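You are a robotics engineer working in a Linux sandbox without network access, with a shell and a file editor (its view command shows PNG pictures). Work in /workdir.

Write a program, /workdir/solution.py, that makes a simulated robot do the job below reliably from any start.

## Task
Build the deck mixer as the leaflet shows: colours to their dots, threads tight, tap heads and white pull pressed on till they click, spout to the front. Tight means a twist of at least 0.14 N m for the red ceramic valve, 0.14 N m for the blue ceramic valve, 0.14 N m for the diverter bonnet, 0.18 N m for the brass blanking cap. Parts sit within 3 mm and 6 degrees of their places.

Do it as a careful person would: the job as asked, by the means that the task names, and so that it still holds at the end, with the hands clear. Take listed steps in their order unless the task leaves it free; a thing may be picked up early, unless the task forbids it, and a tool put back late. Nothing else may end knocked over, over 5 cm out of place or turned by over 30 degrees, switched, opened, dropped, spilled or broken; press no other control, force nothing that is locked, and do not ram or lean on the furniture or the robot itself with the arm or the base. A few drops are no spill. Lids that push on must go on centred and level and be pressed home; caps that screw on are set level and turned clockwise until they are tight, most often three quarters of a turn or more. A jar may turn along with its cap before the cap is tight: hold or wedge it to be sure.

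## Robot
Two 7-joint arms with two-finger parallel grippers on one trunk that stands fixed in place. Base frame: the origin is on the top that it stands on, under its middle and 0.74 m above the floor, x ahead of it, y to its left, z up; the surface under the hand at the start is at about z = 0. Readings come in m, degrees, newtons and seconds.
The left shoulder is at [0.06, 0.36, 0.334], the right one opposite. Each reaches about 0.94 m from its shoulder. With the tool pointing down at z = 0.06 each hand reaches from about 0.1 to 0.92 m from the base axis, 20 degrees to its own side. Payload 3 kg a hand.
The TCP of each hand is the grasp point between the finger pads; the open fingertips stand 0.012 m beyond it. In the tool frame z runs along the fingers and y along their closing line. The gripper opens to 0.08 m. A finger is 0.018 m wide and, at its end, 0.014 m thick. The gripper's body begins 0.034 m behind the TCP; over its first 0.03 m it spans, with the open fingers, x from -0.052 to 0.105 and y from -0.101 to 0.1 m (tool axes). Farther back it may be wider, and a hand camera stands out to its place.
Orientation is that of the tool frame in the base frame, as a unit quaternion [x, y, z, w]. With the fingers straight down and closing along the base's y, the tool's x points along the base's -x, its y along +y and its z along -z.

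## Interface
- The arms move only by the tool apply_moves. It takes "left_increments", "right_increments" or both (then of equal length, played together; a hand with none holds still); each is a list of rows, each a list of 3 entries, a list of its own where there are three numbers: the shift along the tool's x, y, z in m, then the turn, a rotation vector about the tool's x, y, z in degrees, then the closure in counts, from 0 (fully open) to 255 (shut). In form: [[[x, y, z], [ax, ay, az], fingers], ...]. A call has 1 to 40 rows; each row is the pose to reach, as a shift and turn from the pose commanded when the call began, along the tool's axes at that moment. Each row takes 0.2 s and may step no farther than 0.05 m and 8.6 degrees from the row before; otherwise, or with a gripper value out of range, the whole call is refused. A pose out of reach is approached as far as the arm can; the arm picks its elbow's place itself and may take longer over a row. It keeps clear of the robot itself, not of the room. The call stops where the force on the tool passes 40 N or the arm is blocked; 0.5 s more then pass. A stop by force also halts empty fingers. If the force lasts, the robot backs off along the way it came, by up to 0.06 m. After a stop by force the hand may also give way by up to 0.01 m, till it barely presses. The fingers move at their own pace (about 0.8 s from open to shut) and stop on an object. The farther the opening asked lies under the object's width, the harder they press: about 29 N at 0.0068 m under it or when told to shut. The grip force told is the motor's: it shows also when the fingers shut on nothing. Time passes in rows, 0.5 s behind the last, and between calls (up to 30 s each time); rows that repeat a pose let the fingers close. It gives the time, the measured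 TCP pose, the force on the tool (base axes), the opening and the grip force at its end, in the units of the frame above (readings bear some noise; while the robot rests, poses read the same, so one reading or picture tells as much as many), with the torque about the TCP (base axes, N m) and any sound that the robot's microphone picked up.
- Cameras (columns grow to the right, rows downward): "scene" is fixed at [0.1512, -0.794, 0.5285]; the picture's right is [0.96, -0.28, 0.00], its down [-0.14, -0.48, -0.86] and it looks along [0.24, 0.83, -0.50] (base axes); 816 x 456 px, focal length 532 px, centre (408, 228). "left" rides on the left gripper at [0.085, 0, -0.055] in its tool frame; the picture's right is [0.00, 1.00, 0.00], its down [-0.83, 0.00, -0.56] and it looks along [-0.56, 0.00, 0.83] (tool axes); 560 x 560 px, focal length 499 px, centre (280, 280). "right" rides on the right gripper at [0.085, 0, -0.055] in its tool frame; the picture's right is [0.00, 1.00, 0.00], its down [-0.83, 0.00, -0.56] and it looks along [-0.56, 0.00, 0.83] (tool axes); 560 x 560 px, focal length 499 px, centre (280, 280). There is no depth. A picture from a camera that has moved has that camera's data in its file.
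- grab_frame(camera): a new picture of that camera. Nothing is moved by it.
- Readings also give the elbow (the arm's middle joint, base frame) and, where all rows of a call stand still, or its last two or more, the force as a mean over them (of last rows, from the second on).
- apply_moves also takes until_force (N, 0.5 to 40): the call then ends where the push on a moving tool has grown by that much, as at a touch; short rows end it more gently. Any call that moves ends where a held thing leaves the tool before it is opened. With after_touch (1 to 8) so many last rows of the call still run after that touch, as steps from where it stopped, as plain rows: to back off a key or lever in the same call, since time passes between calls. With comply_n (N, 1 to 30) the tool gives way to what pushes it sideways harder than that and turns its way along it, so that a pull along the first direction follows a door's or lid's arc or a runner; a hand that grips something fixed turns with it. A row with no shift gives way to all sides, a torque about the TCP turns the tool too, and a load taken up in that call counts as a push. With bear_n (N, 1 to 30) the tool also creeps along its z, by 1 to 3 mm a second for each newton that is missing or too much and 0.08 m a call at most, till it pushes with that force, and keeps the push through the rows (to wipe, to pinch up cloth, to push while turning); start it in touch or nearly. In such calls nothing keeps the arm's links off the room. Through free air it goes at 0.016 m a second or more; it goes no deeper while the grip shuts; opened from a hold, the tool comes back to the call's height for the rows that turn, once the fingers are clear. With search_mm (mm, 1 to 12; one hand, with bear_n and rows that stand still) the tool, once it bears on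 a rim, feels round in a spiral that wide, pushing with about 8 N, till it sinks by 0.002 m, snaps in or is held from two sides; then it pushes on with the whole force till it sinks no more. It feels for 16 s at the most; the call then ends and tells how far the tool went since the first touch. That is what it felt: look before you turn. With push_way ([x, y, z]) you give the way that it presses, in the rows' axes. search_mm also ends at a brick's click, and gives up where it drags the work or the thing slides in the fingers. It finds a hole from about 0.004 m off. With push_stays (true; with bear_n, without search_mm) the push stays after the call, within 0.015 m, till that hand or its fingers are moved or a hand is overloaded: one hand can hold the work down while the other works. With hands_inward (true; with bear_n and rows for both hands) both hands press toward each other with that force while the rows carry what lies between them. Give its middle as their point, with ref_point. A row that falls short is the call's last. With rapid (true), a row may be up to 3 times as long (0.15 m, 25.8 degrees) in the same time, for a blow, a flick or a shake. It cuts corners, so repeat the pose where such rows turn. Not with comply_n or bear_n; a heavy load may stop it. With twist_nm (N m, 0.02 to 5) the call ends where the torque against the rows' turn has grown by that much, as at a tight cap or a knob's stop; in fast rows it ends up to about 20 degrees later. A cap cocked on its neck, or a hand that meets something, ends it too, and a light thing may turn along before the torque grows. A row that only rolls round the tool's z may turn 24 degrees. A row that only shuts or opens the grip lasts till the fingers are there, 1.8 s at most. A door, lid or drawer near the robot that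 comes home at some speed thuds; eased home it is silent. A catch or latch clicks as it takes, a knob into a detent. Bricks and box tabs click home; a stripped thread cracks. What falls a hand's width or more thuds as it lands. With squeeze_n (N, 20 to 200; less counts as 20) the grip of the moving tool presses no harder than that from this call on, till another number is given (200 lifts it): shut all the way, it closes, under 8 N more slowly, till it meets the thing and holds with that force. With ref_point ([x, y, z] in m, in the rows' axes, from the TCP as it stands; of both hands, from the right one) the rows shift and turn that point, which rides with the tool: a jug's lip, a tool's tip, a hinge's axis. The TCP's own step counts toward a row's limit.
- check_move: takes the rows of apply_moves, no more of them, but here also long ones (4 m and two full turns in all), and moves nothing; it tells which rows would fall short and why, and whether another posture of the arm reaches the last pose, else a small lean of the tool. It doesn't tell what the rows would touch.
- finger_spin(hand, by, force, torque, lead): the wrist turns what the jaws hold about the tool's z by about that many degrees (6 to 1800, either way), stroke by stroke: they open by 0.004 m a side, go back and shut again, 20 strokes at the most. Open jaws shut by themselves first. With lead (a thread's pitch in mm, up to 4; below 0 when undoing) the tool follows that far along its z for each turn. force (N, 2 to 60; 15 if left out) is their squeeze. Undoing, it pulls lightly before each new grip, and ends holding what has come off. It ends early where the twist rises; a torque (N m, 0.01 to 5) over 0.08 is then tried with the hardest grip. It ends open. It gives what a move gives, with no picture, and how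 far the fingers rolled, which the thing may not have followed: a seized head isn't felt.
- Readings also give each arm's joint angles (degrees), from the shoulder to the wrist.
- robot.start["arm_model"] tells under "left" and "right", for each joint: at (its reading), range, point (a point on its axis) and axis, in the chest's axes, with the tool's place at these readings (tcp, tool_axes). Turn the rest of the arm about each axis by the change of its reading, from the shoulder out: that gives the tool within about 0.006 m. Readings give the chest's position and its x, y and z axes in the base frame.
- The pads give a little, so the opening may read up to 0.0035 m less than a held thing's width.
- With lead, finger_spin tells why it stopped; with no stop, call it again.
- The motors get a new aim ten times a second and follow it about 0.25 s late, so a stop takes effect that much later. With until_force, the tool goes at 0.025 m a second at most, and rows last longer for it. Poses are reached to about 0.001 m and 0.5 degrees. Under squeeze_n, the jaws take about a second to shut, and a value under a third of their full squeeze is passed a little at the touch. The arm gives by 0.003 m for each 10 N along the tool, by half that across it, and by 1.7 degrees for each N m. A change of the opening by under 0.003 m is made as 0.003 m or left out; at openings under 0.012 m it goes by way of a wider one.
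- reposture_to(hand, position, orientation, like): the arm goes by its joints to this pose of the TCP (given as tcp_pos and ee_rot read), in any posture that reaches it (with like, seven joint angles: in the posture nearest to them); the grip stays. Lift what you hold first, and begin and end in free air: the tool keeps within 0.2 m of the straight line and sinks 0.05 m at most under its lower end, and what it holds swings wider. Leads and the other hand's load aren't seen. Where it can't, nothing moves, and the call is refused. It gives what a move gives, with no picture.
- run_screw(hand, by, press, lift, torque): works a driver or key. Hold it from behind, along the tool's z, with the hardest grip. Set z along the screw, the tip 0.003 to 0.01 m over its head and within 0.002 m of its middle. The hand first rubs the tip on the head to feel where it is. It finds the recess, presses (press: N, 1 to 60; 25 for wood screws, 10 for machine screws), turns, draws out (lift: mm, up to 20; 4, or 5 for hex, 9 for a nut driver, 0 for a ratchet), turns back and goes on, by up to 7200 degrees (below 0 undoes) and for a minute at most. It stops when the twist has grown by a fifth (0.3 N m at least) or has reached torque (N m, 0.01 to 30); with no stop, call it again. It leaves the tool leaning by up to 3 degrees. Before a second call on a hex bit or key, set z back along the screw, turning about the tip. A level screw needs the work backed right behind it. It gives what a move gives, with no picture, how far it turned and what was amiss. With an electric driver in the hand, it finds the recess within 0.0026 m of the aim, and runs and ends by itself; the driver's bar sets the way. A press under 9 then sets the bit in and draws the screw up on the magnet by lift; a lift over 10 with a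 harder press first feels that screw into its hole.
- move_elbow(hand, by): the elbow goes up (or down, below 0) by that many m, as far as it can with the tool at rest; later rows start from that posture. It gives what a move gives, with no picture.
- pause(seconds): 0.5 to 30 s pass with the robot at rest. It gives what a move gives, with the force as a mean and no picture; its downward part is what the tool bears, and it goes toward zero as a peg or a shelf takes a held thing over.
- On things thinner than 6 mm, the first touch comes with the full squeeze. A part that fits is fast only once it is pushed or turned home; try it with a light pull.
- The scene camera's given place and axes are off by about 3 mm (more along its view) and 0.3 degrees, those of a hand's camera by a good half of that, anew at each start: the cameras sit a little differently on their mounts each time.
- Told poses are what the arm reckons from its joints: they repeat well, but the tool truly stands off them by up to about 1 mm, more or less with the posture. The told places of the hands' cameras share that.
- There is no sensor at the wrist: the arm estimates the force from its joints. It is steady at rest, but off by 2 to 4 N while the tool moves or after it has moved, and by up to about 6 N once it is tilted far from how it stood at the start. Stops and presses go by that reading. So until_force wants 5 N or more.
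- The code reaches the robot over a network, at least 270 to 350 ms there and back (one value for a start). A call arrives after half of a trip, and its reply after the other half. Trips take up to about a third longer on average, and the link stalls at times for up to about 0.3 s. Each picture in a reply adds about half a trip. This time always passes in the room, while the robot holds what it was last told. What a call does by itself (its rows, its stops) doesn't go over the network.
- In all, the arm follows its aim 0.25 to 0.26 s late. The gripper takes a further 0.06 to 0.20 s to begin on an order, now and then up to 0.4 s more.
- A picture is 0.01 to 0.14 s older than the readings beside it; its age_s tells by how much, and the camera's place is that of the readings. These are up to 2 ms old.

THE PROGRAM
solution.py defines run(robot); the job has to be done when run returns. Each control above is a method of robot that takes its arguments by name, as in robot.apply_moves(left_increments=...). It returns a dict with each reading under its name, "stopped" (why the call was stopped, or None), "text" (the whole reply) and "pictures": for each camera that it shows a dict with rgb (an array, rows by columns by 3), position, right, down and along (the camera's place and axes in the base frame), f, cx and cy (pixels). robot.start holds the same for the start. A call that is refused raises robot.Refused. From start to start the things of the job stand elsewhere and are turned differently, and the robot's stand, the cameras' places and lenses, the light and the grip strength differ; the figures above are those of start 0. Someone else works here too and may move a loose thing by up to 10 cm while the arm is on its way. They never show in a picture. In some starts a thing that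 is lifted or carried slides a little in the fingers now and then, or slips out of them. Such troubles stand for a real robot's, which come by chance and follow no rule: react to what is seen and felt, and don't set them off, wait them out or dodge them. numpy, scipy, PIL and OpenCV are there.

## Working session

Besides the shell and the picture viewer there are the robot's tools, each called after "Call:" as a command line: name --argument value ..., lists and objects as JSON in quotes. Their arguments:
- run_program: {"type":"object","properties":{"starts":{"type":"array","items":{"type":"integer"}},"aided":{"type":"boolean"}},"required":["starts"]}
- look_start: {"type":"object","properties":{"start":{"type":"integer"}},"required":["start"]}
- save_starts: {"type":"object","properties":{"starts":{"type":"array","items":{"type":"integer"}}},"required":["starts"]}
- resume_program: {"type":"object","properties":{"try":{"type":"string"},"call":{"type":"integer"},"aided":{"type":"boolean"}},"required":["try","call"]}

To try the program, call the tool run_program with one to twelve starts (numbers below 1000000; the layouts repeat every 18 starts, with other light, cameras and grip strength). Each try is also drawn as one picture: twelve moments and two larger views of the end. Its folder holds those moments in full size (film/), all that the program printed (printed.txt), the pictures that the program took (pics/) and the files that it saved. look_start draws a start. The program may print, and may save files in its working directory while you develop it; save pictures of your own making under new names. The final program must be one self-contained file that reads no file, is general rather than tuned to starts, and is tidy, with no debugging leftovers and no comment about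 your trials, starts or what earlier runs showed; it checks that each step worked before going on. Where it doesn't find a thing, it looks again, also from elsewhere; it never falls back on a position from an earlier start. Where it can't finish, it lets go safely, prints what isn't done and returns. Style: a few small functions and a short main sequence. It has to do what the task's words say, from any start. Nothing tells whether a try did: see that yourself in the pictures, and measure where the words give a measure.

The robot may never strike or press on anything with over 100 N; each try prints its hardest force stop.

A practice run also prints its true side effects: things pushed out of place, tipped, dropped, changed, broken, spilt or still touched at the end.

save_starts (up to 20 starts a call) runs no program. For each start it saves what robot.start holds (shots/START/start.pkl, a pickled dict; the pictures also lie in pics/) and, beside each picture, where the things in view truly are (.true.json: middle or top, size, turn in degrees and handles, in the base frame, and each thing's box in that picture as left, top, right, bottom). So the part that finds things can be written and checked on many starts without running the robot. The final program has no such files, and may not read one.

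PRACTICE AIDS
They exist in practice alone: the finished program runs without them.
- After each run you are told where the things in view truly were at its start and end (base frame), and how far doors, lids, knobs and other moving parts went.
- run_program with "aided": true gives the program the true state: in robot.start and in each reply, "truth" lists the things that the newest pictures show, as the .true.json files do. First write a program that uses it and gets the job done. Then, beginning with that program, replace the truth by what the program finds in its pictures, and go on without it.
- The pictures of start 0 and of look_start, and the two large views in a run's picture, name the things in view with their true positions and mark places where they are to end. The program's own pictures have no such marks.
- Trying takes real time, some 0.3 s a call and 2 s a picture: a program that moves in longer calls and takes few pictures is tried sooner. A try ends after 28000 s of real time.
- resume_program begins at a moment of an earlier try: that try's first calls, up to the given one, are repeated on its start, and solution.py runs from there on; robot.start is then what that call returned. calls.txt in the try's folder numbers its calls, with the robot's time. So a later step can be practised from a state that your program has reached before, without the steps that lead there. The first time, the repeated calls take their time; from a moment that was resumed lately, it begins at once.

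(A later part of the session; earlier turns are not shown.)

```bash
cd /workdir; cat src/d_view.py
```

```text
# ------------------------------------------------------------------ pictures

CAUTION = 0.012  # how dearly an edge fit pays for straying from what was expected
TONE_AXES = np.float32([[1 / 3, 1, 0], [1 / 3, -1, 1], [1 / 3, 0, -1]])  # brightness, red over green, green over blue
# How each material looks beside the mat, as a mixture of (per cent, mean tone, spread of tone), in hundredths.
#LOOKS
SUREST = [1.5 if name == 'mirror' else 4 for name in MATERIALS]  # what mirrors the ground looks much like a shadow
ANYTHING = 0.25  # the likelihood of a tone that belongs to nothing known


def likelihood(tones, material):
    total = ANYTHING
    for share, *rest in np.float32(LOOKS[material]).reshape(-1, 7) / 100:
        mean, spread = np.reshape(rest, (2, 3))
        total = total + share / spread.prod() / 15.75 * np.exp(((tones - mean) ** 2) @ (-0.5 / spread ** 2))
    return total


class View:
    """A picture of a hand's camera. Its colours are kept as logarithms, so that light and cast merely shift them."""

    def __init__(self, picture, arm):
        self.arm, self.p, self.R, self.opening = arm, arm.p, arm.R, arm.opening
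        self.held = [arm.held.carried_by(arm.p, arm.R)] if arm.held else []
        self.place = np.array(picture['position'])
        self.axes = unit(np.array([picture['right'], picture['down'], picture['along']]))
        self.f, self.centre = picture['f'], np.array([picture['cx'], picture['cy']]) - 0.5
        self.rgb, self.size = picture['rgb'], np.array(picture['rgb'].shape[1::-1])

    @property
    def tone(self):
        return cv2.log(cv2.GaussianBlur(np.float32(self.rgb), (0, 0), 0.8) + 30)

    @property
    def eye(self):
        return self.place + self.R @ self.arm.camera_shift

    @cached_property
    def clear(self):
        """The pixels that the fingers leave free."""
        mask = np.pad(np.ones(self.size[::-1] - 2, np.uint8), 1)
        for centre, half, axes in hand_boxes(self.opening)[len(HAND_BOXES):]:
            corners = self.project(self.p + (centre + (half + 0.0015) * lattice(*[(-1, 1)] * 3)) @ self.R.T)
            cv2.fillConvexPoly(mask, cv2.convexHull(np.int32(corners)), 0)
        return mask

    @cached_property
    def evidence(self):
        """For each pixel, in thirtieths: the log odds of each material against the ground, of bare ground, of the mat."""
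        tones = self.tone @ TONE_AXES - self.arm.mat_tone
        mat, wood, *others = (likelihood(tones, material) for material in ['mat', 'wood'] + MATERIALS)
        ground = np.log(mat + wood - ANYTHING)
        layers = [np.clip(np.log(other) - ground, -3, surest) for other, surest in zip(others, SUREST)]
        layers += [np.minimum(0, ground - 1) * 1.7, np.tanh(np.log(mat / wood))]
        return np.dstack([np.int8(np.round(30 * layer) * self.clear) for layer in layers])

    def odds(self, points, materials):
        return self.evidence[(*self.cells(points), materials)] / np.float32(30)

    def disregard(self, points, keep=('brass', 'red', 'blue', 'green')):
        """Takes the evidence, but for that of some materials, out of the picture of something that is no loose part."""
        points = points[(points - self.eye) @ self.axes[2] > 0.03]
        if len(points):
            mask = np.zeros_like(self.clear)
            cv2.fillConvexPoly(mask, cv2.convexHull(np.int32(self.project(points))), 1)
            self.evidence[mask > 0] *= [name in keep for name in MATERIALS + ['bare', 'mat']]

    def project(self, points):
        local = (points - self.eye) @ self.axes.T
        return self.centre + self.f * local[..., :2] / np.maximum(local[..., 2:], 0.01)

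    def cells(self, points):
        """Row and column of the points' pixels; outside the picture, those of its blank border."""
        pixels = np.clip(self.project(points) + 0.5, 0, self.size - 1).astype(int)
        return pixels[..., 1], pixels[..., 0]

    def sees(self, points, things=()):
        """Which points are in the picture, and hidden neither by the things nor by the fingers and what they hold."""
        pixels = self.project(points)
        seen = ((pixels > 3) & (pixels < self.size - 4)).all(1)
        start, toward = (points - self.p) @ self.R, (self.eye - points) @ self.R
        for centre, half, axes in hand_boxes(self.opening)[len(HAND_BOXES):]:
            low, high = np.sort([(centre + side * (half + 0.0008) - start) / toward for side in (-1, 1)], 0)
            seen &= (low.max(1) > high.min(1)) | (high.min(1) < 0)
        for thing in [*things, *self.held]:
            seen[seen] = ~thing.hides(points[seen], self.eye)
        return seen


def sprite(view, skin, p, R):
    """What the view would show of a painted shape: its nearest point in each cell of a grid, and bare ground round it.

    Returns these points in the shape's frame, their materials, and the area in mm2 that each stands for.
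    """
    origin, axes = view.axes @ (p - view.eye), view.axes @ R
    local = origin + skin[:, :3] @ axes.T
    flat, depth = local[:, :2] / np.maximum(local[:, 2:], 0.01), local[:, 2].mean()
    low, high = flat.min(0), flat.max(0)
    cell = np.sqrt((high - low).prod() * 14 / len(skin))
    cells = np.int32((flat - low) / cell) + 2
    nearest, order = np.full(cells.max(0)[::-1] + 3, -1), np.argsort(-local[:, 2])
    nearest[cells[order, 1], cells[order, 0]] = order
    shown = nearest[nearest >= 0]
    solid = cv2.fillConvexPoly(np.zeros(nearest.shape, np.uint8), cv2.convexHull(cells[shown]), 1)
    rim = low + (np.argwhere(cv2.dilate(solid, np.ones((3, 3))) > solid)[:, ::-1] - 1.5) * cell
    points = np.r_[skin[shown, :3], (np.c_[rim, np.ones(len(rim))] * depth - origin) @ axes]
    return points, np.r_[skin[shown, 3], [len(MATERIALS)] * len(rim)].astype(int), (cell * depth / MM) ** 2


def match(views, skin, p, R):
    """How well the pictures show the shape at each of the poses p, R, which all lie near the first."""
    score = 0
    for view in views:
        points, materials, area = sprite(view, skin, p[0], R[0])
        score = score + view.odds(p[:, None] + points @ np.swapaxes(R, 1, 2), materials).sum(1) * area / len(views)
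    return score


TRIALS = np.random.default_rng(0).normal(size=(120, 6)) * np.linspace(0, 1.3, 120)[:, None]
TRIALS[::2, 3:5] = 0


def search(views, skin, pivot, p, R, spread, settle=lambda p, R: (p, R, 0)):
    """Feels for the best match, shifting the shape and turning it about its pivot by about spread (mm and degrees).

    settle lets the poses come to rest, and tells what share of its score each loses. Returns the score and the pose.
    """
    for scale in (1, 0.7, 0.5, 0.35, 0.25, 0.15):
        steps = np.r_[TRIALS, -TRIALS[1:]] * spread * scale
        Rs = Rotation.from_rotvec(steps[:, 3:], degrees=True).as_matrix() @ R
        ps, Rs, loss = settle(p + R @ pivot + steps[:, :3] * MM - Rs @ pivot, Rs)
        scores = match(views, skin, ps, Rs)
        best = np.argmax(scores - loss * abs(scores[0]))
        p, R = ps[best], Rs[best]
    return scores[best], p, R


def edge_profiles(view, points, tangents, pivot, axes, span):
    """How fast the edge points move across their edges with each motion, and the picture's edges along those ways."""
    pixels = view.project(points)
    along = unit(view.project(points + 1e-4 * tangents) - pixels)
    across = along[:, ::-1] * [1, -1]
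    motions = [a * MM for a in axes.T] + [np.cross(a, points - pivot) * np.radians(1) for a in axes.T]
    rates = np.array([((view.project(points + 0.01 * m) - pixels) * across).sum(1) * 100 for m in motions])
    strips = pixels[:, None] + np.arange(-span, span + 0.1, 0.5)[:, None] * across[:, None]
    tone = view.tone
    tones = sum(cv2.remap(tone, np.float32(strips + k * along[:, None]), None, cv2.INTER_LINEAR, borderMode=cv2.BORDER_REPLICATE)
                for k in (-1.5, 0, 1.5)) / 3
    contrast = np.linalg.norm(tones[:, 3:] - tones[:, :-3], axis=2)
    return rates.T, (contrast >= cv2.dilate(contrast, np.ones((1, 5)))) * contrast ** 2 / (contrast ** 2 + 0.05 ** 2)


def snap(sights, axes, spread):
    """Moves an edge model onto the pictures' edges. Each sight is a view with edge points and their directions.

    The model may shift along the axes and turn about them, by about spread (mm and degrees).
    Returns the motion as a shift and a rotation, and the share of the edges that were met.
    """
    sights = [sight for sight in sights if len(sight[1]) > 20]
    if not sights:
        return np.zeros(3), np.eye(3), 0.0
    pivot = np.concatenate([points for _, points, _ in sights]).mean(0)
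    span = int(max((2.5 * max(spread[:3]) + 1) * MM * view.f / np.linalg.norm(pivot - view.eye) for view, _, _ in sights)) + 6
    rates, peaks = (np.concatenate(v) for v in zip(*(edge_profiles(*sight, pivot, axes, span) for sight in sights)))
    rates = (rates * spread).T
    trials = np.random.default_rng(0).normal(size=(80, 6)) * np.linspace(0, 1.6, 80)[:, None]
    rows, pairs = np.tile(np.float32(np.arange(len(peaks))), (80, 1)), (rates[:, None] * rates).reshape(36, -1)
    for width in np.geomspace(max(span / 7, 1.2), 0.9, 5):
        gaps = (np.arange(peaks.shape[1])[:, None] - np.arange(peaks.shape[1])) / 2
        kernel = np.exp(-0.5 * (gaps / width) ** 2)
        table = np.float32(np.dstack([peaks @ kernel, peaks @ (kernel * gaps)]))
        for _ in range(4):
            columns = np.float32(2 * (trials @ rates + span) - 1.5)
            met, pull = cv2.remap(table, columns, rows, cv2.INTER_LINEAR).transpose(2, 0, 1) / len(peaks)
            stiffness = 2 * CAUTION * width ** 2 / (1 + trials ** 2)
            normal = (met @ pairs.T).reshape(-1, 6, 6) + stiffness[:, None] * np.eye(6)
            trials += 1.3 * np.linalg.solve(normal, (pull @ rates.T - stiffness * trials)[..., None])[..., 0]
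    best = np.argmax(met.sum(1) - CAUTION * np.log1p(trials ** 2).sum(1))
    shift, spin = (trials[best] * spread).reshape(2, 3) @ axes.T
    spin = Rotation.from_rotvec(spin, degrees=True).as_matrix()
    return pivot + shift * MM - spin @ pivot, spin, met[best].sum()


# The outline of a finger pad's face as the hand's camera sees it: the tool's x and z in mm.
PAD = np.array([(6.7, 11.2), (2.9, 11.9), (2.4, 9.7), (-2.8, 12.1), (-7.5, 10.3), (-8.5, 5.5), (-4.8, 0.8), (-8.4, 0.7),
                (-8.2, -5.8)])


def along_lines(corners, step):
    """Points along a chain of straight lines, short of its corners, and the lines' directions."""
    shares = [np.linspace(0.12, 0.88, int(np.linalg.norm(b - a) / step) + 1)[:, None] for a, b in zip(corners, corners[1:])]
    return (np.concatenate([a + k * (b - a) for a, b, k in zip(corners, corners[1:], shares)]),
            np.concatenate([unit(b - a) + 0 * k for a, b, k in zip(corners, corners[1:], shares)]))


def camera_error(view):
    """How far the camera sits from where it is thought to, in the tool's axes; the open fingers show it."""
    face = np.insert(PAD, 1, 0, axis=1)
    points, tangents = along_lines(np.r_[[face[0] + [0, 9, 0]], face, [face[-1] + [0, 8, 0]]] * MM, 0.0007)
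    points, tangents = (np.r_[v, v * [1, -1, 1]] @ view.R.T for v in (points + [0, view.opening / 2, 0], tangents))
    shift = np.zeros(3)
    for spread in (2.5, 1.5, 0.5):
        shift += snap([(view, view.p + points + shift, tangents)], view.R, [spread] * 3 + [0] * 3)[0]
    return -shift @ view.R


def sight(view, points, tangents, things=()):
    seen = view.sees(points, things)
    return view, points[seen], tangents[seen]


def fit_edges(views, parts, axes, spread, others=()):
    """The motion that takes the parts, as one, onto their edges in the pictures, and the share of edges that it meets."""
    p, R = np.zeros(3), np.eye(3)
    for scale in (1, 0.6):
        moved = [part.carried_by(p, R) for part in parts]
        sights = [sight(view, *map(np.concatenate, zip(*(part.edges(view.eye) for part in moved))), moved + list(others))
                  for view in views]
        shift, spin, met = snap(sights, axes, np.array(spread) * scale)
        p, R = shift + spin @ p, spin @ R
    return p, R, met


def mat_tone(views):
    """The tone of the green mat in one camera's pictures."""
    tones = np.concatenate([view.tone[::4, ::4].reshape(-1, 3) for view in views]) @ TONE_AXES
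    return np.median(tones[(tones[:, 1] < -0.15) & (tones[:, 2] > 0)], 0)
```

```bash
cd /workdir; cat src/e_find.py
```

```text
# ------------------------------------------------------------------ finding things

PITCH = 0.002
PLAN = np.stack(np.meshgrid(np.arange(-0.03, 0.66, PITCH), np.arange(-0.7, 0.7, PITCH), 0, indexing='ij'), -1)[:, :, 0]
BARE, MAT = len(MATERIALS), len(MATERIALS) + 1
ROBOT_FEET = [np.r_[ring(r, 0, 16), ring(0.06, 0.2, 16)] + (x, y, 0) for x, y, r in ((0.04, 0.36, 0.095), (0.04, -0.36, 0.095))]
ROBOT_FEET += [np.r_[ring(0.038, 0, 16), ring(0.038, 0.06, 16), ring(0.04, 0.1, 16) - (0.1, 0, 0)] + (0.035, 0, 0)]
PLANAR = np.array([1, 1, 0, 0, 0, 0.2])


def overhead(views, channel, height):
    """A plan of the bench: the evidence at this height, as a mean over the views that see each place."""
    points = PLAN + UP * height
    count = sum(view.clear[view.cells(points)] for view in views)
    return sum(view.odds(points, channel) for view in views) / np.maximum(count, 1)


def disc(diameter):
    return cv2.getStructuringElement(cv2.MORPH_ELLIPSE, (int(diameter / PITCH) | 1,) * 2)


def largest_patch(mask):
    labels, stats = cv2.connectedComponentsWithStats(cv2.morphologyEx(np.uint8(mask), cv2.MORPH_OPEN, disc(0.01)))[1:3]
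    if len(stats) < 2:
        raise Trouble('the mat or the mixer body is not in view')
    return PLAN[labels == 1 + stats[1:, cv2.CC_STAT_AREA].argmax()]


def best_views(views, point, count=4):
    """The views that have the point in plain sight, the most central first."""
    around = point + ring(0.012, 0, 4)
    return sorted((view for view in views if view.clear[view.cells(around)].all()),
                  key=lambda view: angle(point - view.eye, view.axes[2]))[:count]


def fit_outline(views, outlines, p, R):
    """The pose on the bench at which these straight edges lie on the pictures' edges."""
    points, tangents = map(np.concatenate, zip(*(along_lines(corners, 0.003) for corners in outlines)))
    for spread in (8, 3):
        shift, spin, _ = snap([sight(view, p + points @ R.T, tangents @ R.T) for view in views], np.eye(3), spread * PLANAR)
        p, R = shift + spin @ p, spin @ R
    return p, R


def find_mat(views):
    box = cv2.boxPoints(cv2.minAreaRect(np.float32(largest_patch(overhead(views, MAT, MAT_TOP) > 0)[:, :2])))
    short, long = sorted((box[1] - box[0], box[2] - box[1]), key=np.linalg.norm)
    if np.abs([np.linalg.norm(short), np.linalg.norm(long)] - 2 * MAT_HALF).max() > 0.03:
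        raise Trouble('the mat is not wholly in view')
    corners = np.array([(1, 1, 1), (1, -1, 1), (-1, -1, 1), (-1, 1, 1), (1, 1, 1)]) * [*MAT_HALF, MAT_TOP]
    return fit_outline(views, [corners], np.r_[box.mean(0), 0], turn(UP, heading(short * np.sign(short[0]))))


def body_by_colours(views, bench, p, R):
    """A score, and the pose near this one at which the body and its fitted parts match the pictures' colours best."""
    skin = np.concatenate([part.skin for part in FEATURES + bench.fitted] + [painted(DECK_TOP - UP * MM, 'chrome')])
    return search(views, skin, DECK_MIDDLE, p, R, np.array([8, 8, 0, 0, 0, 3]))


def body_by_edges(views, bench, p, R, spreads, others=()):
    """The share of the body's edges that the pictures show, and the pose near this one at which they do."""
    for spread in spreads:
        parts, hiding = ([part.carried_by(p, R) for part in group] for group in (FEATURES + bench.fitted, others))
        shift, spin, met = fit_edges(views, parts, np.eye(3), spread, hiding)
        p, R = shift + spin @ p, spin @ R
    return met, p, R


def find_body(views, bench):
    blob = largest_patch((overhead(views, MAT, DECK * MM) < 0.3) & (bench.mat_depth(PLAN) > 0.02))
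    yaw, views = heading(np.linalg.svd(blob - blob.mean(0), full_matrices=False)[2][0]), best_views(views, blob.mean(0), 6)
    _, p, R = max((body_by_colours(views, bench, blob.mean(0) - R @ DECK_MIDDLE, R)
                   for R in (turn(UP, yaw - 90), turn(UP, yaw + 90))), key=first)
    met, p, R = body_by_edges(views, bench, p, R, [2 * PLANAR])
    if met < 0.3:
        raise Trouble('the mixer body is not in view')
    return p, R


def find_leaflet(views, bench):
    """The leaflet's lower edge; it leans somewhere behind the mat."""
    skin, (centre, R) = painted(LEAFLET, 'paper'), bench.mat
    places = centre + lattice(np.arange(0.14, 0.3, 0.02), np.arange(-0.3, 0.31, 0.03), [0]) @ R.T
    places = places[np.argsort(np.linalg.norm(places - places.mean(0), axis=1))]
    p = places[match(views, skin, places, np.tile(R, (len(places), 1, 1))).argmax()]
    edge_and_frame = [np.array([(1, -side), (foot, -side), (foot, side), (1, side)]) @ SHEET for foot, side in ((0, 1), (0.04, 0.95))]
    return fit_outline(views, edge_and_frame, *search(views, skin, np.zeros(3), p, R, 15 * PLANAR)[1:])


def disregard_fixtures(views, bench):
    leaflet = bench.leaflet[0] + np.r_[LEAFLET[::7], LEAFLET[::7] * [1.3, 1, 0]] @ bench.leaflet[1].T
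    deck = np.r_[DECK_TOP[::3], DECK_TOP[::3] * [1, 1, 0.2]]
    body = [bench.body[0] + piece @ bench.body[1].T for piece in (deck[deck[:, 0] < 0.033], deck[deck[:, 0] > 0.03])]
    for view in views:
        for points in [leaflet] + body + ROBOT_FEET:
            view.disregard(points)
        for part in bench.assembly:
            view.disregard(part.points, keep=())


def small_things(views, bench):
    """Places on and near the mat where something no wider than a part stands out from the ground."""
    filled = np.max([-overhead(views, BARE, height) for height in (0.008, 0.018, 0.028, 0.04)], 0)
    filled = cv2.GaussianBlur(filled, (0, 0), 2)
    small = cv2.GaussianBlur(cv2.morphologyEx(filled, cv2.MORPH_TOPHAT, disc(0.07)), (0, 0), 2)
    peaks = (small >= cv2.dilate(small, disc(0.036))) & (small > 0.65)
    places = PLAN[peaks][np.argsort(-small[peaks])]
    near_mat = (np.abs((places - bench.mat[0]) @ bench.mat[1])[:, :2] < MAT_HALF + (0.18, 0.22)).all(1)
    return places[near_mat][:45]


def dropped(bench, kind, p, R):
    """The poses, lowered till they touch the ground, and a loss that favours those that lie low."""
    points = p[:, None] + kind.hull @ np.swapaxes(R, 1, 2)
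    p = p + UP * (bench.ground(points) - points[..., 2]).max(1, keepdims=True)
    return p, R, 15 * (p[:, 2] + R[:, 2, 2] * kind.height / 2)


def stood(bench, kind, p, R):
    """The poses of a part that stands on one of its ends; over the mat's edge it tips toward the table."""
    middle, way_up = p + R[:, :, 2] * kind.height / 2, np.sign(R[0, 2, 2])
    base = kind.corners[kind.corners[:, 1] == (0 if way_up > 0 else kind.height), 0].max()
    depth = bench.mat_depth(middle)
    inward = unit(np.stack([bench.mat_depth(middle + step) - depth for step in np.eye(3) * MM], 1))
    tilt = np.arcsin(np.minimum(MAT_TOP / (base + np.abs(depth)), 0.6))
    tilt *= (depth < 0) & (depth + tilt * kind.height / 2 > -base)
    R = Rotation.from_rotvec(np.cross(inward, UP) * tilt[:, None]).as_matrix() @ np.diag([1, way_up, way_up])
    return dropped(bench, kind, middle - R[:, :, 2] * kind.height / 2, R)[0], R, 0


def settled(views, bench, part):
    """A score, and the part where it rests and matches the pictures best; it scores more if it stands, and stands free."""
    kind, standing = part.kind, min(part.tilt, 180 - part.tilt) < 40
    rest = stood if standing and kind is not SPOUT else dropped
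    score, *pose = search(views, kind.stored, UP * kind.height / 2, part.foot, part.axes,
                          np.array([3, 3, 0, 10 * (not standing), 10 * (not standing), 12]), lambda p, R: rest(bench, kind, p, R))
    part = Part(kind, *pose)
    around = part.middle + ring(np.hypot(kind.radius, kind.height / 2) + 0.012, 0, 40)
    crowding = np.mean([view.odds(around, BARE) for view in views]) / -4
    return score * np.interp(crowding, [0.2, 0.45], [1, 0]) * (1 + 0.1 * (part.tilt < 40)), part


def attitudes(kind):
    """The ways in which a part may rest: standing, upside down, or lying in any direction."""
    round_about = [turn(UP, yaw) for yaw in range(0, 360, 30)]
    if kind is SPOUT:
        return [R @ SPOUT.LEAN for R in round_about]
    return [np.eye(3), turn([1, 0, 0], 180)][:1 + (kind not in (SEAL, CHECK))] + [R @ turn([0, 1, 0], 90) for R in round_about]


def candidates(views, bench, place, kinds):
    """What may rest at about this place: (score, part) for the likely kinds and attitudes, the best first."""
    shifts = lattice(*[[0, -4, 4, -8, 8, -12, 12]] * 2, [0]) * MM
    views, rough = best_views(views, place + UP * 0.015), []
    for kind in kinds if views else ():
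        tried = []
        for R in attitudes(kind):
            p, Rs = place + shifts - R[:, 2] * kind.height / 2, np.tile(R, (len(shifts), 1, 1))
            p[:, 2] = dropped(bench, kind, p[:1], Rs[:1])[0][0, 2]
            scores = match(views[:3], kind.stored, p, Rs)
            tried.append((scores.max(), Part(kind, p[scores.argmax()], R)))
        rough += tried[:1] + sorted(tried[1:], key=first, reverse=True)[:2]
    least = max([150] + [0.65 * score for score, _ in rough])
    return sorted((settled(views, bench, part) for score, part in rough if score > least), key=first, reverse=True)


def sharpened(views, bench, part):
    """The share of the part's edges that close pictures show, and the part where they show it."""
    flat = min(part.tilt, 180 - part.tilt) < 1 and abs(bench.mat_depth(part.middle) + 0.002) > part.kind.radius + 0.003
    parts = [part] + [Part(HOLDER, part.foot, np.eye(3))] * (part.kind is SPOUT)
    spread = (2.5, 2.5, 0, 0, 0, 0) if flat or part.kind is SPOUT else (2, 2, 0.8, 6, 6, 6)
    *motion, met = fit_edges(views, parts, np.eye(3), spread)
    return met, part.carried_by(*motion)


def swivelled(views, spout):
    """The spout, turned about its foot to where the pictures show its arch."""
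    arch = SPOUT.skin[SPOUT.skin[:, 0] < -0.02]
    return Part(SPOUT, *search(views, arch, np.zeros(3), spout.foot, spout.axes, np.array([0, 0, 0, 0, 0, 5]))[1:])


def seen_closely(views, bench, part):
    """The part as close pictures show it, where it was expected or near there; None if they do not."""
    disregard_fixtures(views, bench)
    met, best = sharpened(views, bench, part)
    for _, other in candidates(views, bench, part.middle * [1, 1, 0], [part.kind]) if part.kind is not SPOUT else ():
        other_met, other = sharpened(views, bench, other)
        if other_met > met + 0.08:
            met, best = other_met, other
    if met > 0.33:
        return swivelled(views, best) if part.kind is SPOUT else best


def find_parts(views, bench, wanted):
    """The wanted kinds' parts, as far as they are seen; the best matches claim their kinds and places first."""
    disregard_fixtures(views, bench)
    kinds = [kind for kind in KINDS if kind in wanted]
    found, parts = [pair for place in small_things(views, bench) for pair in candidates(views, bench, place, kinds)], []
    fixed = cKDTree(np.r_[bench.body[0] + DECK_TOP @ bench.body[1].T, bench.leaflet[0] + LEAFLET @ bench.leaflet[1].T][:, :2])
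    for score, part in sorted(found, key=first, reverse=True):
        apart = fixed.query(part.middle[:2])[0] > 0.005 and all(
            np.linalg.norm((part.middle - other.middle)[:2]) > 0.8 * (part.kind.radius + other.kind.radius) for other in parts)
        if apart and sum(other.kind is part.kind for other in parts) < wanted.count(part.kind):
            parts.append(part)
    return parts


def relocate_body(views, bench, others=()):
    """Corrects the body's place by close pictures, which takes up the error of the arm's present posture too."""
    p, R, narrow, wide = bench.body[0] * [1, 1, 0], bench.body[1], (2, 2, 0.7, 0, 0, 0.5), (5, 5, 0, 0, 0, 4)
    fits = [body_by_edges(views, bench, p, R, spreads, others) for spreads in ([narrow], [wide, narrow])]
    if max(map(first, fits)) < 0.55:
        fits.append(body_by_edges(views, bench, *body_by_colours(views, bench, p, R)[1:], [wide, narrow], others))
    met, p, R = max(fits, key=first)
    if met > 0.42:
        bench.body = p, R
    return met > 0.42


def in_fingers(view, held):
    """Where the picture shows the held part in the tool's frame; it may have slid or swung. None if it is not there."""
    view.held, fits = [], []
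    for slide, swing in lattice((0, 0.004), (0, 1)):
        part = held.carried_by(view.p - UP * slide, view.R)
        *motion, met = fit_edges([view], [part], view.R, (1.5, 0.7, 3, swing, 3 * swing, 0))
        fits.append((met - 0.04 * swing, part.carried_by(*motion)))
    met, part = max(fits, key=first)
    view.held = [part]
    return part.seen_from(view.p, view.R) if met > 0.3 else None


def colour_share(views, part, others):
    """How much of the part's visible skin has the right colour in the pictures."""
    skin, hits = part.skin[::5], []
    for view in views:
        seen = skin[view.sees(skin[:, :3], others + [part])]
        hits += list(view.odds(seen[:, :3], seen[:, 3].astype(int)) > 0.5)
    return np.sum(hits) / max(len(hits), 20)


def on_site(views, bench, step):
    """The step's part as the pictures show it on its site, in the body's frame; None if they do not."""
    axes, fits = SPOUT.LEAN if step.kind is SPOUT else np.eye(3), []
    if not relocate_body(views, bench, [Part(step.kind, np.r_[step.site, step.rest] * MM, axes)]):
        return None
    for height in {step.seat, *(step.rest + rise for rise in (0, 5, 10, 16))}:
        part = Part(step.kind, np.r_[step.site, height] * MM, axes).carried_by(*bench.body)
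        *motion, met = fit_edges(views, [part], np.eye(3), (0.6, 0.6, 2, 1.5, 1.5, 0), bench.assembly)
        part = part.carried_by(*motion)
        if part.foot[2] > (step.seat - 3) * MM:
            fits.append((met + colour_share(views, part, bench.assembly), met, part))
    fits = [(met, part) for sureness, met, part in fits if sureness > 1.25]
    if fits:
        part = max(fits, key=first)[1]
        return (swivelled(views, part) if step.kind is SPOUT else part).seen_from(*bench.body)
```

```bash
cd /workdir; cat src/f_plan.py
```

```text
# ------------------------------------------------------------------ choosing grasps

HOVER = 0.06  # the hand looks from this far back along its fingers before it closes in
REGRASP = 300  # what it costs to have to put a part down and take it anew
# A pose for an arm to work in: it closes in from `back` with this opening and load, and then may roll by `sweep`.
Option = namedtuple('Option', 'cost arm p R opening back load sweep', defaults=(HOVER, (), 0))
# The arm travels to `posture`; from there it goes straight through the poses of `way`, the last being the hover.
Plan = namedtuple('Plan', 'cost option posture way')


def near(bench, p):
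    return bench.points[np.linalg.norm(bench.points - p, axis=1) < 0.35]


def way_in(bench, option, posture):
    """A roomy posture from which a straight line leads to the hover pose, and that line; or None."""
    arm, R = option.arm, option.R
    hover = option.p - R[:, 2] * option.back
    shoulder = min((a.chain.point[0] for a in (arm, arm.other)), key=lambda s: np.linalg.norm(s - hover))
    away, boxes = heading(hover - shoulder), hand_boxes(option.opening, option.load)
    for swerve, rise in ((0, 0.6), (-40, 0.6), (40, 0.6), (0, 1.5), (-75, 0.6), (75, 0.6)):
        q, direction = posture[None], turn(UP, away + swerve) @ unit(np.array([1, 0, rise]))
        for p in hover + np.arange(0, 0.25, 0.015)[:, None] * direction:
            q, good = arm.chain.solve(p, R, q)
            gap = arm.link_clearance(q, PARKED)[0]
            if not good[0] or gap < 0 or hand_clearance(p, R, boxes, near(bench, p))[0] < 0.004:
                break
            if gap >= ROOMY:
                return q[0], [(p, R), (hover, R)]


def cheapest(bench, options):
    """A plan for the best option that keeps clear of everything, or None."""
    best, gaps = Plan(np.inf, None, None, None), {}
    for option in sorted(options, key=lambda option: option.cost):
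        cost, arm, p, R, opening, back, load, sweep = option
        if cost + 10 > best.cost:
            break
        poses = [(p, R @ turn(UP, roll)) for roll in np.arange(sweep, 0, -10)]
        poses += [(p - R[:, 2] * back * k, R) for k in (0, 0.1, 0.25, 0.5, 1)]
        key = (p.tobytes(), R.tobytes(), back, sweep)
        if key not in gaps:
            gaps[key] = hand_clearance(*zip(*poses), hand_boxes(opening, load), near(bench, p)).min()
        cost += np.interp(gaps[key], [0.002, 0.006, 0.012], [150, 30, 0])
        if gaps[key] > 0.002 and cost + 10 < best.cost:
            for strain, posture in arm.postures(poses[:-4:5] + poses[-1:])[:2]:
                entry = way_in(bench, option, posture) if cost + strain < best.cost else None
                if entry:
                    best = Plan(cost + strain, option, *entry)
    return best if best.option else None


def headroom(bench, p, R, opening):
    """How far the fingers, and the rest of the hand, are above the ground."""
    corners = hand_floor(p, R, hand_boxes(opening))[0]
    height = corners[:, 2] - MAT_TOP * (bench.mat_depth(corners) > -0.012)
    return np.array([height[len(HAND_BOXES):].min(), height[:len(HAND_BOXES)].min()])


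def stands_flat(bench, part):
    return part.tilt < 5 and abs(bench.mat_depth(part.foot)) > part.kind.base + 0.001


def standing_grasps(bench, part, fine):
    """Grasps as (cost, p, R, opening); those without cost hold the part ready to be fitted."""
    kind, opening, inverted = part.kind, 2 * part.kind.radius + (0.012 if fine else 0.014), part.tilt > 90
    foot, axis = (part.foot + part.axis * kind.height, -part.axis) if inverted else (part.foot, part.axis)
    pitches = range(-45, 40, 5) if fine else (0, -12, 12, -22, 22, -32, 32, -42)
    for yaw, pitch in lattice(range(-180, 180, 5 if fine else 15), pitches):
        R, p = tool(yaw, pitch), foot + axis * (kind.grip - FINGERTIP) + UP * FINGERTIP
        tipping = 1000 * abs(R[:, 1] @ axis)  # jaws that close across a lean can flip the part
        if pitch == 0 and stands_flat(bench, part):
            yield 0, p, R, opening
        elif not inverted:
            yield REGRASP + angle(R[:, 2], -axis) + tipping, p, R, opening
        elif abs(pitch) > 20:  # so that it can be laid on its side
            yield 3 * REGRASP - 3 * abs(pitch) + tipping, p, R, opening


def lying_grasps(part, fine):
    """Grasps across a lying part, leaning so far toward its top that it can be stood up; or others, just to move it."""
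    kind = part.kind
    skews = range(-36, 37, 6) if fine else range(-24, 25, 12)
    for quarter, skew, pitch in lattice((0, 90, 180, 270), skews, range(-48, 37, 6)):
        R = tool(heading(part.axis) + quarter + skew, pitch)
        slack = 0.014 + 0.02 * np.sin(np.radians(abs(skew)))
        askew = angle(R[:, 2], -part.axis) - (40 if quarter == 0 else 48)  # what no lean of the hand makes up for
        if quarter % 180 == 0 and askew < 16 and skew == 0:
            yield REGRASP + 6 * max(askew, 0), part.foot + part.axis * kind.side_grip, R, 2 * kind.radius + slack
        elif pitch % 12 == 0 and quarter % 180 == 0:
            yield 2 * REGRASP + 3 * abs(skew) + abs(pitch), part.foot + part.axis * kind.side_grip, R, 2 * kind.radius + slack
        elif pitch % 12 == 0:
            yield 2 * REGRASP + 3 * abs(skew) + abs(pitch) + 60, part.middle, R, kind.height + slack + 0.004


def grasp_options(bench, part, fitting_costs, fine=False, limit=np.inf):
    """The arms' options for taking the part; an arm that cannot fit it will have to put it down for the other."""
    if part.kind is SPOUT:
        grasps = [(0, part.foot + part.axes @ [-0.005, 0, SPOUT.grip], part.axes @ tool(yaw), 0.04) for yaw in (180, 0)]
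    else:
        grasps = lying_grasps(part, fine) if part.lies else standing_grasps(bench, part, fine)
    for cost, p, R, opening in (grasp for grasp in grasps if grasp[0] < limit):
        fingers, rest = headroom(bench, p, R, opening)
        rise = max(0, 0.0015 - fingers)
        if rest + rise > 0.004:
            for arm, fitting in fitting_costs.items():
                for back, extra in ((HOVER, 0), (0.036, 40)) if fitting < limit else ():
                    yield Option((cost or fitting) + extra + 3000 * rise * (not part.lies), arm, p + UP * rise, R, opening, back)
```

```bash
cd /workdir; cat src/g_work.py
```

```text
# ------------------------------------------------------------------ looking

VANTAGES = [(0.34, 0.0), (0.3, -0.07), (0.33, 0.06)]  # where the cameras sweep over the bench: x, and a shift in y


def look(arm):
    return View(arm.call('grab_frame', camera=arm.hand)['pictures'][arm.hand], arm)


def examine(arm, find, thorough=False):
    """What `find` makes of the hand's picture; if it finds nothing, or to be thorough, with pictures from either side."""
    p, R, views = arm.p, arm.R, [look(arm)]
    found = None if thorough else find(views)
    if found:
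        return found
    for shift in (-0.05 * R[:, 1], 0.05 * R[:, 1]):
        if arm.can_shift(shift):
            arm.move(p + shift, R, speed=0.1, settle=2)
            views.append(look(arm))
            arm.move(p, R, speed=0.1, settle=2)
    return find(views)


def sweep(bench):
    """Pictures of the whole bench from above, each time from other places. They also calibrate the cameras."""
    (x, shift), views = VANTAGES[bench.sweeps % len(VANTAGES)], []
    bench.sweeps += 1
    for arm, ys in zip(bench.arms, ((0.45, 0.31, 0.17, 0.03), (-0.11, -0.25, -0.39, -0.53))):
        poses = [(np.array([x, y + shift, 0.42]) - tool(0, pitch) @ CAMERA_PLACE, tool(0, pitch))
                 for pitch, way in ((-22, 1), (-50, -1)) for y in ys[::way]]
        if not any(arm.go(posture) for _, posture in arm.postures(poses[::-1])[:2]):
            raise Trouble('no clear way to look at the bench')
        arm.set_opening(0.08)
        arm.stay(3)
        for pose in poses:
            arm.move(*pose, settle=2)
            views.append(look(arm))
        arm.camera_shift = arm.camera_shift + np.median([camera_error(view) for view in views[-len(poses):]], 0)
        arm.mat_tone = mat_tone(views[-len(poses):])
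    return views


def survey(bench):
    """Finds the mat, the body, the leaflet and the parts that are still to be fitted; looks again if any is missing."""
    wanted = [step.kind for step in STEPS[len(bench.fitted):]]
    for _ in range(2):
        views = sweep(bench)
        bench.mat = find_mat(views)
        bench.body = find_body(views, bench)
        bench.leaflet = find_leaflet(views, bench)
        bench.loose = find_parts(views, bench, wanted)
        bench.holder = next((part.foot for part in bench.loose if part.kind is SPOUT), bench.holder)
        bench.update()
        if len(bench.loose) == len(wanted):
            break


def check_grip(arm, view):
    """Makes sure that the fingers still hold their part, and notes where it lies in them."""
    held = arm.held if arm.held.kind is SPOUT else in_fingers(view, arm.held)
    if not held or arm.opening < 0.003:
        raise Trouble(f'the {arm.held.kind.name} is not in the fingers as it should be')
    arm.held = held


def check_body(arm, others=(), thorough=False):
    if not examine(arm, lambda views: relocate_body(views, arm.bench, others), thorough):
        raise Trouble('the mixer body is not where it was')


# ------------------------------------------------------------------ handling parts

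SQUEEZE = 30
SHY = 0.005  # planned poses stop this far over a surface; the rest of the way is felt


def reach(bench, options, taking=None):
    """Brings an arm to the hover pose of the best option that it truly reaches, and returns that option; or None."""
    options = list(options)
    for _ in range(4):
        bench.update(without=taking)
        plan = cheapest(bench, options)
        bench.update()
        if plan is None:
            break
        option, arm = plan.option, plan.option.arm
        if arm.go(plan.posture) and arm.reaches(plan.way + [(option.p, option.R)]):
            if not arm.held:
                arm.set_opening(option.opening)
            arm.move(*plan.way[-1], speed=0.1, settle=3)
            arm.way_out = plan.way[::-1]
            return option
        options = [o for o in options if o.arm is not arm or np.trace(o.R.T @ option.R) < 2.85]


def must(option, what):
    if option is None:
        raise Trouble(f'no arm has a clear way to {what}')
    return option


def close_in(arm, p, R, back=HOVER):
    """Goes from the hover pose along the fingers to this pose, slowly at the end. Returns by how much it fell short."""
    arm.way_out[0] = (p - R[:, 2] * back, R)
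    arm.move(p - R[:, 2] * 0.034, R, speed=0.06)
    arm.move(p, R, speed=0.025, settle=1, until_force=10)
    return np.linalg.norm(arm.p - p)


def back_off(arm):
    arm.move(*arm.way_out[0], speed=0.08, settle=2)


def let_go(arm, slack=0.008):
    arm.held = None
    arm.set_opening(arm.opening + slack)
    arm.stay(3)


def squared(held):
    """The part as the flat pads leave it: centred between them, and along them or across them."""
    axis = unit(held.axis * ([0, 1, 0] if abs(held.axis[1]) > 0.7 else [1, 0, 1]))
    return Part(held.kind, held.middle * [1, 0, 1] - axis * held.kind.height / 2, swing(held.axis, axis) @ held.axes)


def take(bench, part, costs):
    """Picks a loose part up and returns the arm; or None, if a close look shows that it needs another grasp."""
    kind = part.kind
    option = must(reach(bench, grasp_options(bench, part, costs), part)
                  or reach(bench, grasp_options(bench, part, costs, fine=True), part), 'the ' + kind.name)
    arm, tricky = option.arm, part.tilt > 1 or angle(option.R[:, 2], -UP) > 15
    seen = examine(arm, lambda views: seen_closely(views, bench, part), tricky)
    if not seen:
        raise Trouble(f'the {kind.name} is not where it was')
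    bench.loose[bench.loose.index(part)] = seen
    pointer = 0 if kind is SPOUT else 2
    spin = turn(UP, (heading(seen.axes[:, pointer]) - heading(part.axes[:, pointer])) * (part.lies or kind is SPOUT))
    p, R = seen.middle + spin @ (option.p - part.middle), spin @ option.R
    bench.update(without=seen)
    gap = hand_clearance(p, R, hand_boxes(option.opening), near(bench, p))[0]
    if np.linalg.norm(p - option.p) > 0.012 or angle(seen.axis, part.axis) > 15 or gap < 0.001:
        return None
    if close_in(arm, p, R, option.back) > 0.003:
        raise Trouble(f'the fingers met something on their way to the {kind.name}')
    arm.shut(SQUEEZE)
    arm.held = squared(seen.seen_from(arm.p, arm.R))
    bench.loose.remove(seen)
    back_off(arm)
    check_grip(arm, look(arm))
    return arm


def free_spots(bench):
    """Flat places on the bench, far from other things and handy for both arms; the best come first."""
    spots = lattice(np.arange(0.2, 0.5, 0.015), np.arange(-0.36, 0.361, 0.015), [0.0])
    room = np.minimum(cKDTree(bench.points[:, :2]).query(spots[:, :2])[0], np.abs(bench.mat_depth(spots)) + 0.02)
    spots[:, 2] = bench.ground(spots)
    chosen = []
    for i in np.argsort(0.05 * np.linalg.norm(spots - [0.36, 0, 0], axis=1) - np.minimum(room, 0.075)):
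        if room[i] > 0.038 and all(np.linalg.norm(spots[i] - other) > 0.06 for other in chosen):
            chosen.append(spots[i])
    return chosen[:10]


def next_grasp_cost(bench, part, costs):
    """What it would cost to take the part so that it is a step nearer to being fitted."""
    plan = cheapest(bench, grasp_options(bench, part, costs, limit=REGRASP * (1 + part.lies)))
    return plan.cost if plan else 4 * REGRASP


def resting_options(arm, costs, level):
    """Poses that set the held part down on a free spot, upright or level, where it can well be taken anew."""
    bench, held, opening, ahead = arm.bench, arm.held, arm.opening + 0.012, {}
    tilts = {pitch: abs(held.carried_by(0, tool(0, pitch)).tilt - 90 * level) for pitch in range(-60, 46, 3)}
    pitches = [pitch for pitch, tilt in tilts.items() if tilt < (25 if level else 20)]
    for spot in free_spots(bench):
        for yaw, pitch in lattice(range(-180, 180, 30), pitches):
            R = tool(yaw, pitch)
            part = held.carried_by(0, R)
            p = spot - (part.middle if level else part.foot) * [1, 1, 0] - UP * part.points[:, 2].min()
            if min(headroom(bench, p, R, opening) - np.array([0.001, 0.004])) > 0:
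                key = (*spot, yaw * level)
                if key not in ahead:
                    axis = unit(part.axis * [1, 1, 0]) if level else UP
                    foot = spot + level * (UP * held.kind.radius - axis * held.kind.height / 2)
                    ahead[key] = next_grasp_cost(bench, Part(held.kind, foot, frame(axis)), costs)
                yield Option(8 * tilts[pitch] + ahead[key], arm, p + UP * SHY, R, opening, HOVER, arm.load)


def put_down(arm, costs):
    """Sets the held part down where it can be taken anew: upright if the hand can lean that far."""
    bench = arm.bench
    bench.update()
    option = must(reach(bench, resting_options(arm, costs, False)) or reach(bench, resting_options(arm, costs, True)),
                  'a free spot')
    arm.move(option.p + UP * 0.008, option.R, speed=0.05)
    arm.move(option.p - UP * 0.008, option.R, speed=0.008, until_force=6)
    part = arm.held.carried_by(arm.p, arm.R)
    axis = unit(part.axis * [1, 1, 0]) if part.lies else UP
    part = Part(part.kind, part.middle - axis * part.kind.height / 2, frame(axis))
    part.foot[2] += bench.ground(part.middle) - part.points[:, 2].min()
    bench.loose.append(part)
    let_go(arm, 0.012)
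    back_off(arm)


# ------------------------------------------------------------------ fitting parts

def fitting_options(arm, held, foot):
    """Poses that hold the part upright with its foot at this place."""
    upright, yaws = swing(held.axis, -UP), range(-180, 180, 15)
    if held.kind is SPOUT:
        yaws = [heading(arm.bench.body[1][:, 0]) - heading(tool(0) @ upright @ held.axes[:, 0])]
    for yaw in yaws:
        R = tool(yaw) @ upright
        yield Option(abs(yaw) / 10, arm, foot - R @ held.foot + UP * SHY, R, held.kind.width + 0.008)


def release_point(bench, step, held):
    """Where the held part's foot is let go: on its rest, or as near to that as the fingers can follow."""
    return bench.on_body(step.site, max(step.rest, step.rim + 1 + (FINGERTIP - held.foot[2]) / MM))


def site_options(arm, step):
    """Poses at the step's site, as if the arm brought the part there."""
    held = Part(step.kind, UP * step.kind.grip, tool(180 * (step.kind is SPOUT)))
    return list(fitting_options(arm, held, release_point(arm.bench, step, held)))


def fitting_costs(bench, step):
    """What it would cost each arm to fit the step's part; at REGRASP it had better leave that to the other arm."""
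    plans = [cheapest(bench, site_options(arm, step)) for arm in bench.arms]
    costs = [plan.cost if plan else 1000 for plan in plans]
    return {arm: min(REGRASP, 1 + 2.5 * (cost - min(costs))) for arm, cost in zip(bench.arms, costs)}


def fetch(bench, step):
    """Has an arm hold the step's part ready to be fitted; it is put down and taken anew as often as that needs."""
    bench.update()
    costs = fitting_costs(bench, step)
    for _ in range(7):
        parts = [part for part in bench.loose if part.kind is step.kind]
        if not parts:
            raise Trouble(f'no {step.kind.name} is to be seen')
        arm = take(bench, min(parts, key=lambda part: np.linalg.norm(part.foot - bench.on_body(step.site))), costs)
        if arm and (step.kind is SPOUT or angle(arm.held.axis, -UP) < 6 and costs[arm] < REGRASP):
            return arm
        if arm:
            put_down(arm, costs)
    raise Trouble(f'the {step.kind.name} cannot be got upright into the fingers')


def insert(arm, step):
    """Lowers the held part into its place; where it catches on an edge, the hand feels for the way in or aims anew."""
    bench = arm.bench
    option = must(reach(bench, fitting_options(arm, arm.held, release_point(bench, step, arm.held))), 'the mixer body')
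    for _ in range(3):
        check_grip(arm, look(arm))
        check_body(arm, thorough=step.kind is SPOUT)
        foot = release_point(bench, step, arm.held)
        option = max(fitting_options(arm, arm.held, foot), key=lambda o: np.trace(o.R.T @ option.R))
        p, R, travel = option.p - UP * SHY, option.R, bench.on_body(step.site, step.top)[2] - foot[2]
        arm.way_out[0] = (option.p + UP * HOVER, R)
        arm.move(*arm.way_out[0])
        arm.move(p + UP * (travel + 0.005), R, speed=0.04, settle=2, until_force=12)
        arm.move(p - UP * 0.001, R, speed=0.008, until_force=8)
        if arm.p[2] - p[2] > 0.0025:
            arm.stay(5, bear_n=8, search_mm=3)
        if arm.p[2] - p[2] < (play(step) - 0.5) * MM:
            return
        back_off(arm)
    raise Trouble(f'the {step.kind.name} does not go in')


def play(step):
    """How many mm too high the step's part may seem to be; the spout's shiny collar is hard to gauge."""
    return 7 if step.kind is SPOUT else 3


def inspect(arm, step):
    """Books the step's part as the hovering hand sees it: fitted, if it has come to rest in its place, or else loose again."""
    bench = arm.bench
    part = examine(arm, lambda views: on_site(views, bench, step), step.kind is SPOUT)
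    if part:
        square = part.tilt < 8 and (step.kind is not SPOUT or abs(heading(part.axes[:, 0])) < 5)
        if square and part.foot[2] < (step.rest + play(step)) * MM or step.kind is SEAL:
            bench.fitted.append(Part(step.kind, np.r_[np.array(step.site) * MM, part.foot[2]], np.eye(3)))
        else:
            bench.loose.append(part.carried_by(*bench.body))
    return part


def place(bench, step):
    """Puts the step's part in its place, and sees that it sits there."""
    count = len(bench.fitted)
    for _ in range(3):
        arm = fetch(bench, step)
        insert(arm, step)
        let_go(arm)
        back_off(arm)
        if not inspect(arm, step):
            raise Trouble(f'the {step.kind.name} is not to be seen in its place')
        if len(bench.fitted) > count:
            return
    raise Trouble(f'the {step.kind.name} does not settle in its place')


def rolled_from(start, now):
    """By how many degrees a tool that points down has turned clockwise."""
    return (heading(start[:, 0]) - heading(now[:, 0]) + 90) % 360 - 90


def twist_borne(arm, opening):
    """Leans on the thread by a few degrees and lets go. Returns the twist that it bore."""
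    def twists(degrees):
        for _ in range(5):
            arm.roll(degrees, 1)
            yield arm.read('ft_torque')[2]

    loaded = np.mean(list(twists(1.5)))
    arm.set_opening(opening)
    arm.stay(3)
    return loaded - np.mean(list(twists(0)))


def screw(bench, step):
    """Turns the part clockwise, stroke by stroke, till it has twice borne more than the twist that makes it tight."""
    opening, height = 2 * step.kind.radius + 0.008, step.seat + min(step.kind.grip / MM, 20)  # a valve by its hexagon
    option = must(reach(bench, [
        Option(abs(yaw - stroke / 2) / 10 + 120 - stroke, arm, bench.on_body(step.site, height + 3), tool(yaw), opening,
               sweep=stroke + 8) for stroke in (120, 60) for yaw in range(-180, 180, 6) for arm in bench.arms]), 'the thread')
    arm, R, stroke, rolled, proofs = option.arm, option.R, option.sweep - 8, 0, 0
    check_body(arm)
    p = bench.on_body(step.site, height)
    if close_in(arm, p, R) > 0.004:
        raise Trouble(f'the fingers met something on their way to the {step.kind.name}')
    for _ in range(45):
        arm.shut(170 * step.twist)  # a grip that slips before the thread is overstrained
        idle = arm.read('ft_torque')[2]
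        stiff = arm.roll(stroke - rolled, 8, twist_nm=0.3) or arm.read('ft_torque')[2] - idle > 0.16
        rolled = (rolled_from(R, arm.R) + 4) % 60 - 4  # going back by sixths keeps the jaws on flats
        proofs += stiff and twist_borne(arm, opening) > step.twist + 0.04
        arm.set_opening(opening)
        arm.stay(2)
        arm.roll(rolled - rolled_from(R, arm.R), 16)
        if np.linalg.norm(arm.p - p) > 0.0012 or angle(arm.R[:, 2], -UP) > 0.8:
            arm.move(p, R @ turn(UP, rolled), settle=1)
        if proofs == 2:
            return arm
    raise Trouble(f'the {step.kind.name} does not get tight')


def press(bench, step):
    """Presses the part home with the fingertips, harder and harder till it clicks; a seal lightly, with one finger."""
    opening, aside, forces = (0.04, 0.026, [8]) if step.kind is SEAL else (0, 0, [12, 18, 24, 30])
    top = max(step.rim, step.rest + step.kind.height / MM) + FINGERTIP / MM
    option = must(reach(bench, [
        Option(abs(yaw) / 10, arm, bench.on_body(step.site, top + 6) - tool(yaw)[:, 1] * aside, tool(yaw), opening)
        for yaw in range(-180, 180, 15) for arm in bench.arms]), 'the ' + step.kind.name)
    arm, R = option.arm, option.R
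    check_body(arm)
    p = bench.on_body(step.site, top) - R[:, 1] * aside
    close_in(arm, p + UP * 0.004, R)
    arm.move(p - UP * 0.005, R, speed=0.008, until_force=7)
    for force in forces:
        if 'snap' not in arm.heard + arm.other.heard:
            arm.stay(8, bear_n=force)
    return arm


def drive_home(bench, step):
    """Screws or presses the part down onto its seat where it needs that, and sees that it got there."""
    if step.rest == step.seat and bench.fitted[-1].foot[2] < (step.seat + play(step)) * MM:
        return
    arm = screw(bench, step) if step.twist else press(bench, step)
    back_off(arm)
    bench.fitted.pop()
    part = inspect(arm, step)
    if not part or part.foot[2] > (step.seat + play(step)) * MM or part.tilt > 8:
        raise Trouble(f'the {step.kind.name} is not down on its seat')


# ------------------------------------------------------------------ the job

# Heights in mm: `top` is where the part's foot may first meet something, `rim` what stops the fingers,
# `rest` where the part comes to rest when let go, and `seat` where it has to end. `twist` makes a thread tight.
Step = namedtuple('Step', 'kind site top rim rest seat twist', defaults=(0,))
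STEPS = [Step(SEAL, HOT, 52, 52, 36, 36), Step(SEAL, COLD, 52, 52, 36, 36),
         Step(RED_VALVE, HOT, 52, 52, 51, 46, 0.14), Step(BLUE_VALVE, COLD, 52, 52, 51, 46, 0.14),
         Step(PISTON, DIVERTER, 54, 54, 36, 36), Step(CHECK, OUTLET, 53, 53, 36, 36),
         Step(BONNET, DIVERTER, 79, 0, 48, 44, 0.14), Step(CAP, OUTLET, 60, 0, 47.5, 43, 0.18),
         Step(SHROUD, HOT, 91, 0, 36, 36), Step(SHROUD, COLD, 91, 0, 36, 36),
         Step(RED_HEAD, HOT, 91, 0, 83, 78), Step(BLUE_HEAD, COLD, 91, 0, 83, 78), Step(PULL, DIVERTER, 79, 0, 72, 71),
         Step(SPOUT, MIDDLE, 61, 0, 36, 36)]


def free_hands(bench):
    """Backs the hands out of what they were at, and puts down whatever they still hold."""
    for arm in bench.arms:
        if not arm.held or arm.opening < 0.003:
            let_go(arm)
        if arm.way_out:
            back_off(arm)
        if arm.held:
            put_down(arm, dict.fromkeys(bench.arms, 1))


def take_stock(bench, step):
    """After a mishap: sees whether the step's part is on its site, and if not, surveys the bench anew."""
    option = bench.leaflet and reach(bench, [option for arm in bench.arms for option in site_options(arm, step)])
    if not (option and inspect(option.arm, step)):
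        survey(bench)


def carry_out(bench, number, step):
    """Does one step of the leaflet, with fresh tries after mishaps. Tells whether it is done."""
    for arm in bench.arms:
        arm.heard = ''
    for attempt in range(6):
        try:
            if attempt:
                free_hands(bench)
                del bench.fitted[number:]
            if attempt or not number:
                take_stock(bench, step)
            if len(bench.fitted) == number:
                place(bench, step)
            drive_home(bench, step)
            return True
        except Trouble as trouble:
            print(f'{step.kind.name}: {trouble}')
    return False


def stand_back(bench):
    """Frees the hands and parks the arms, as far as that can be done safely."""
    for action in [lambda: free_hands(bench)] + [lambda arm=arm: arm.travel(PARKED) for arm in bench.arms]:
        try:
            action()
        except Trouble as trouble:
            print(f'standing back: {trouble}')


def run(robot):
    bench, readings = Bench(), dict(robot.start)
    bench.arms = [Arm(robot, hand, readings, bench) for hand in ('left', 'right')]
    for arm in bench.arms:  # up over the leaflet, and back from it
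        high = arm.p * [1, 1, 0] + UP * 0.36
        arm.way_out = [(high, arm.R), (np.minimum(high, [0.46, 1, 1]), arm.R)]
    for number, step in enumerate(STEPS):
        if not carry_out(bench, number, step):
            print('Not done:', ', '.join(step.kind.name for step in STEPS[number:]))
            break
    else:
        print('The mixer is built.')
    stand_back(bench)
```

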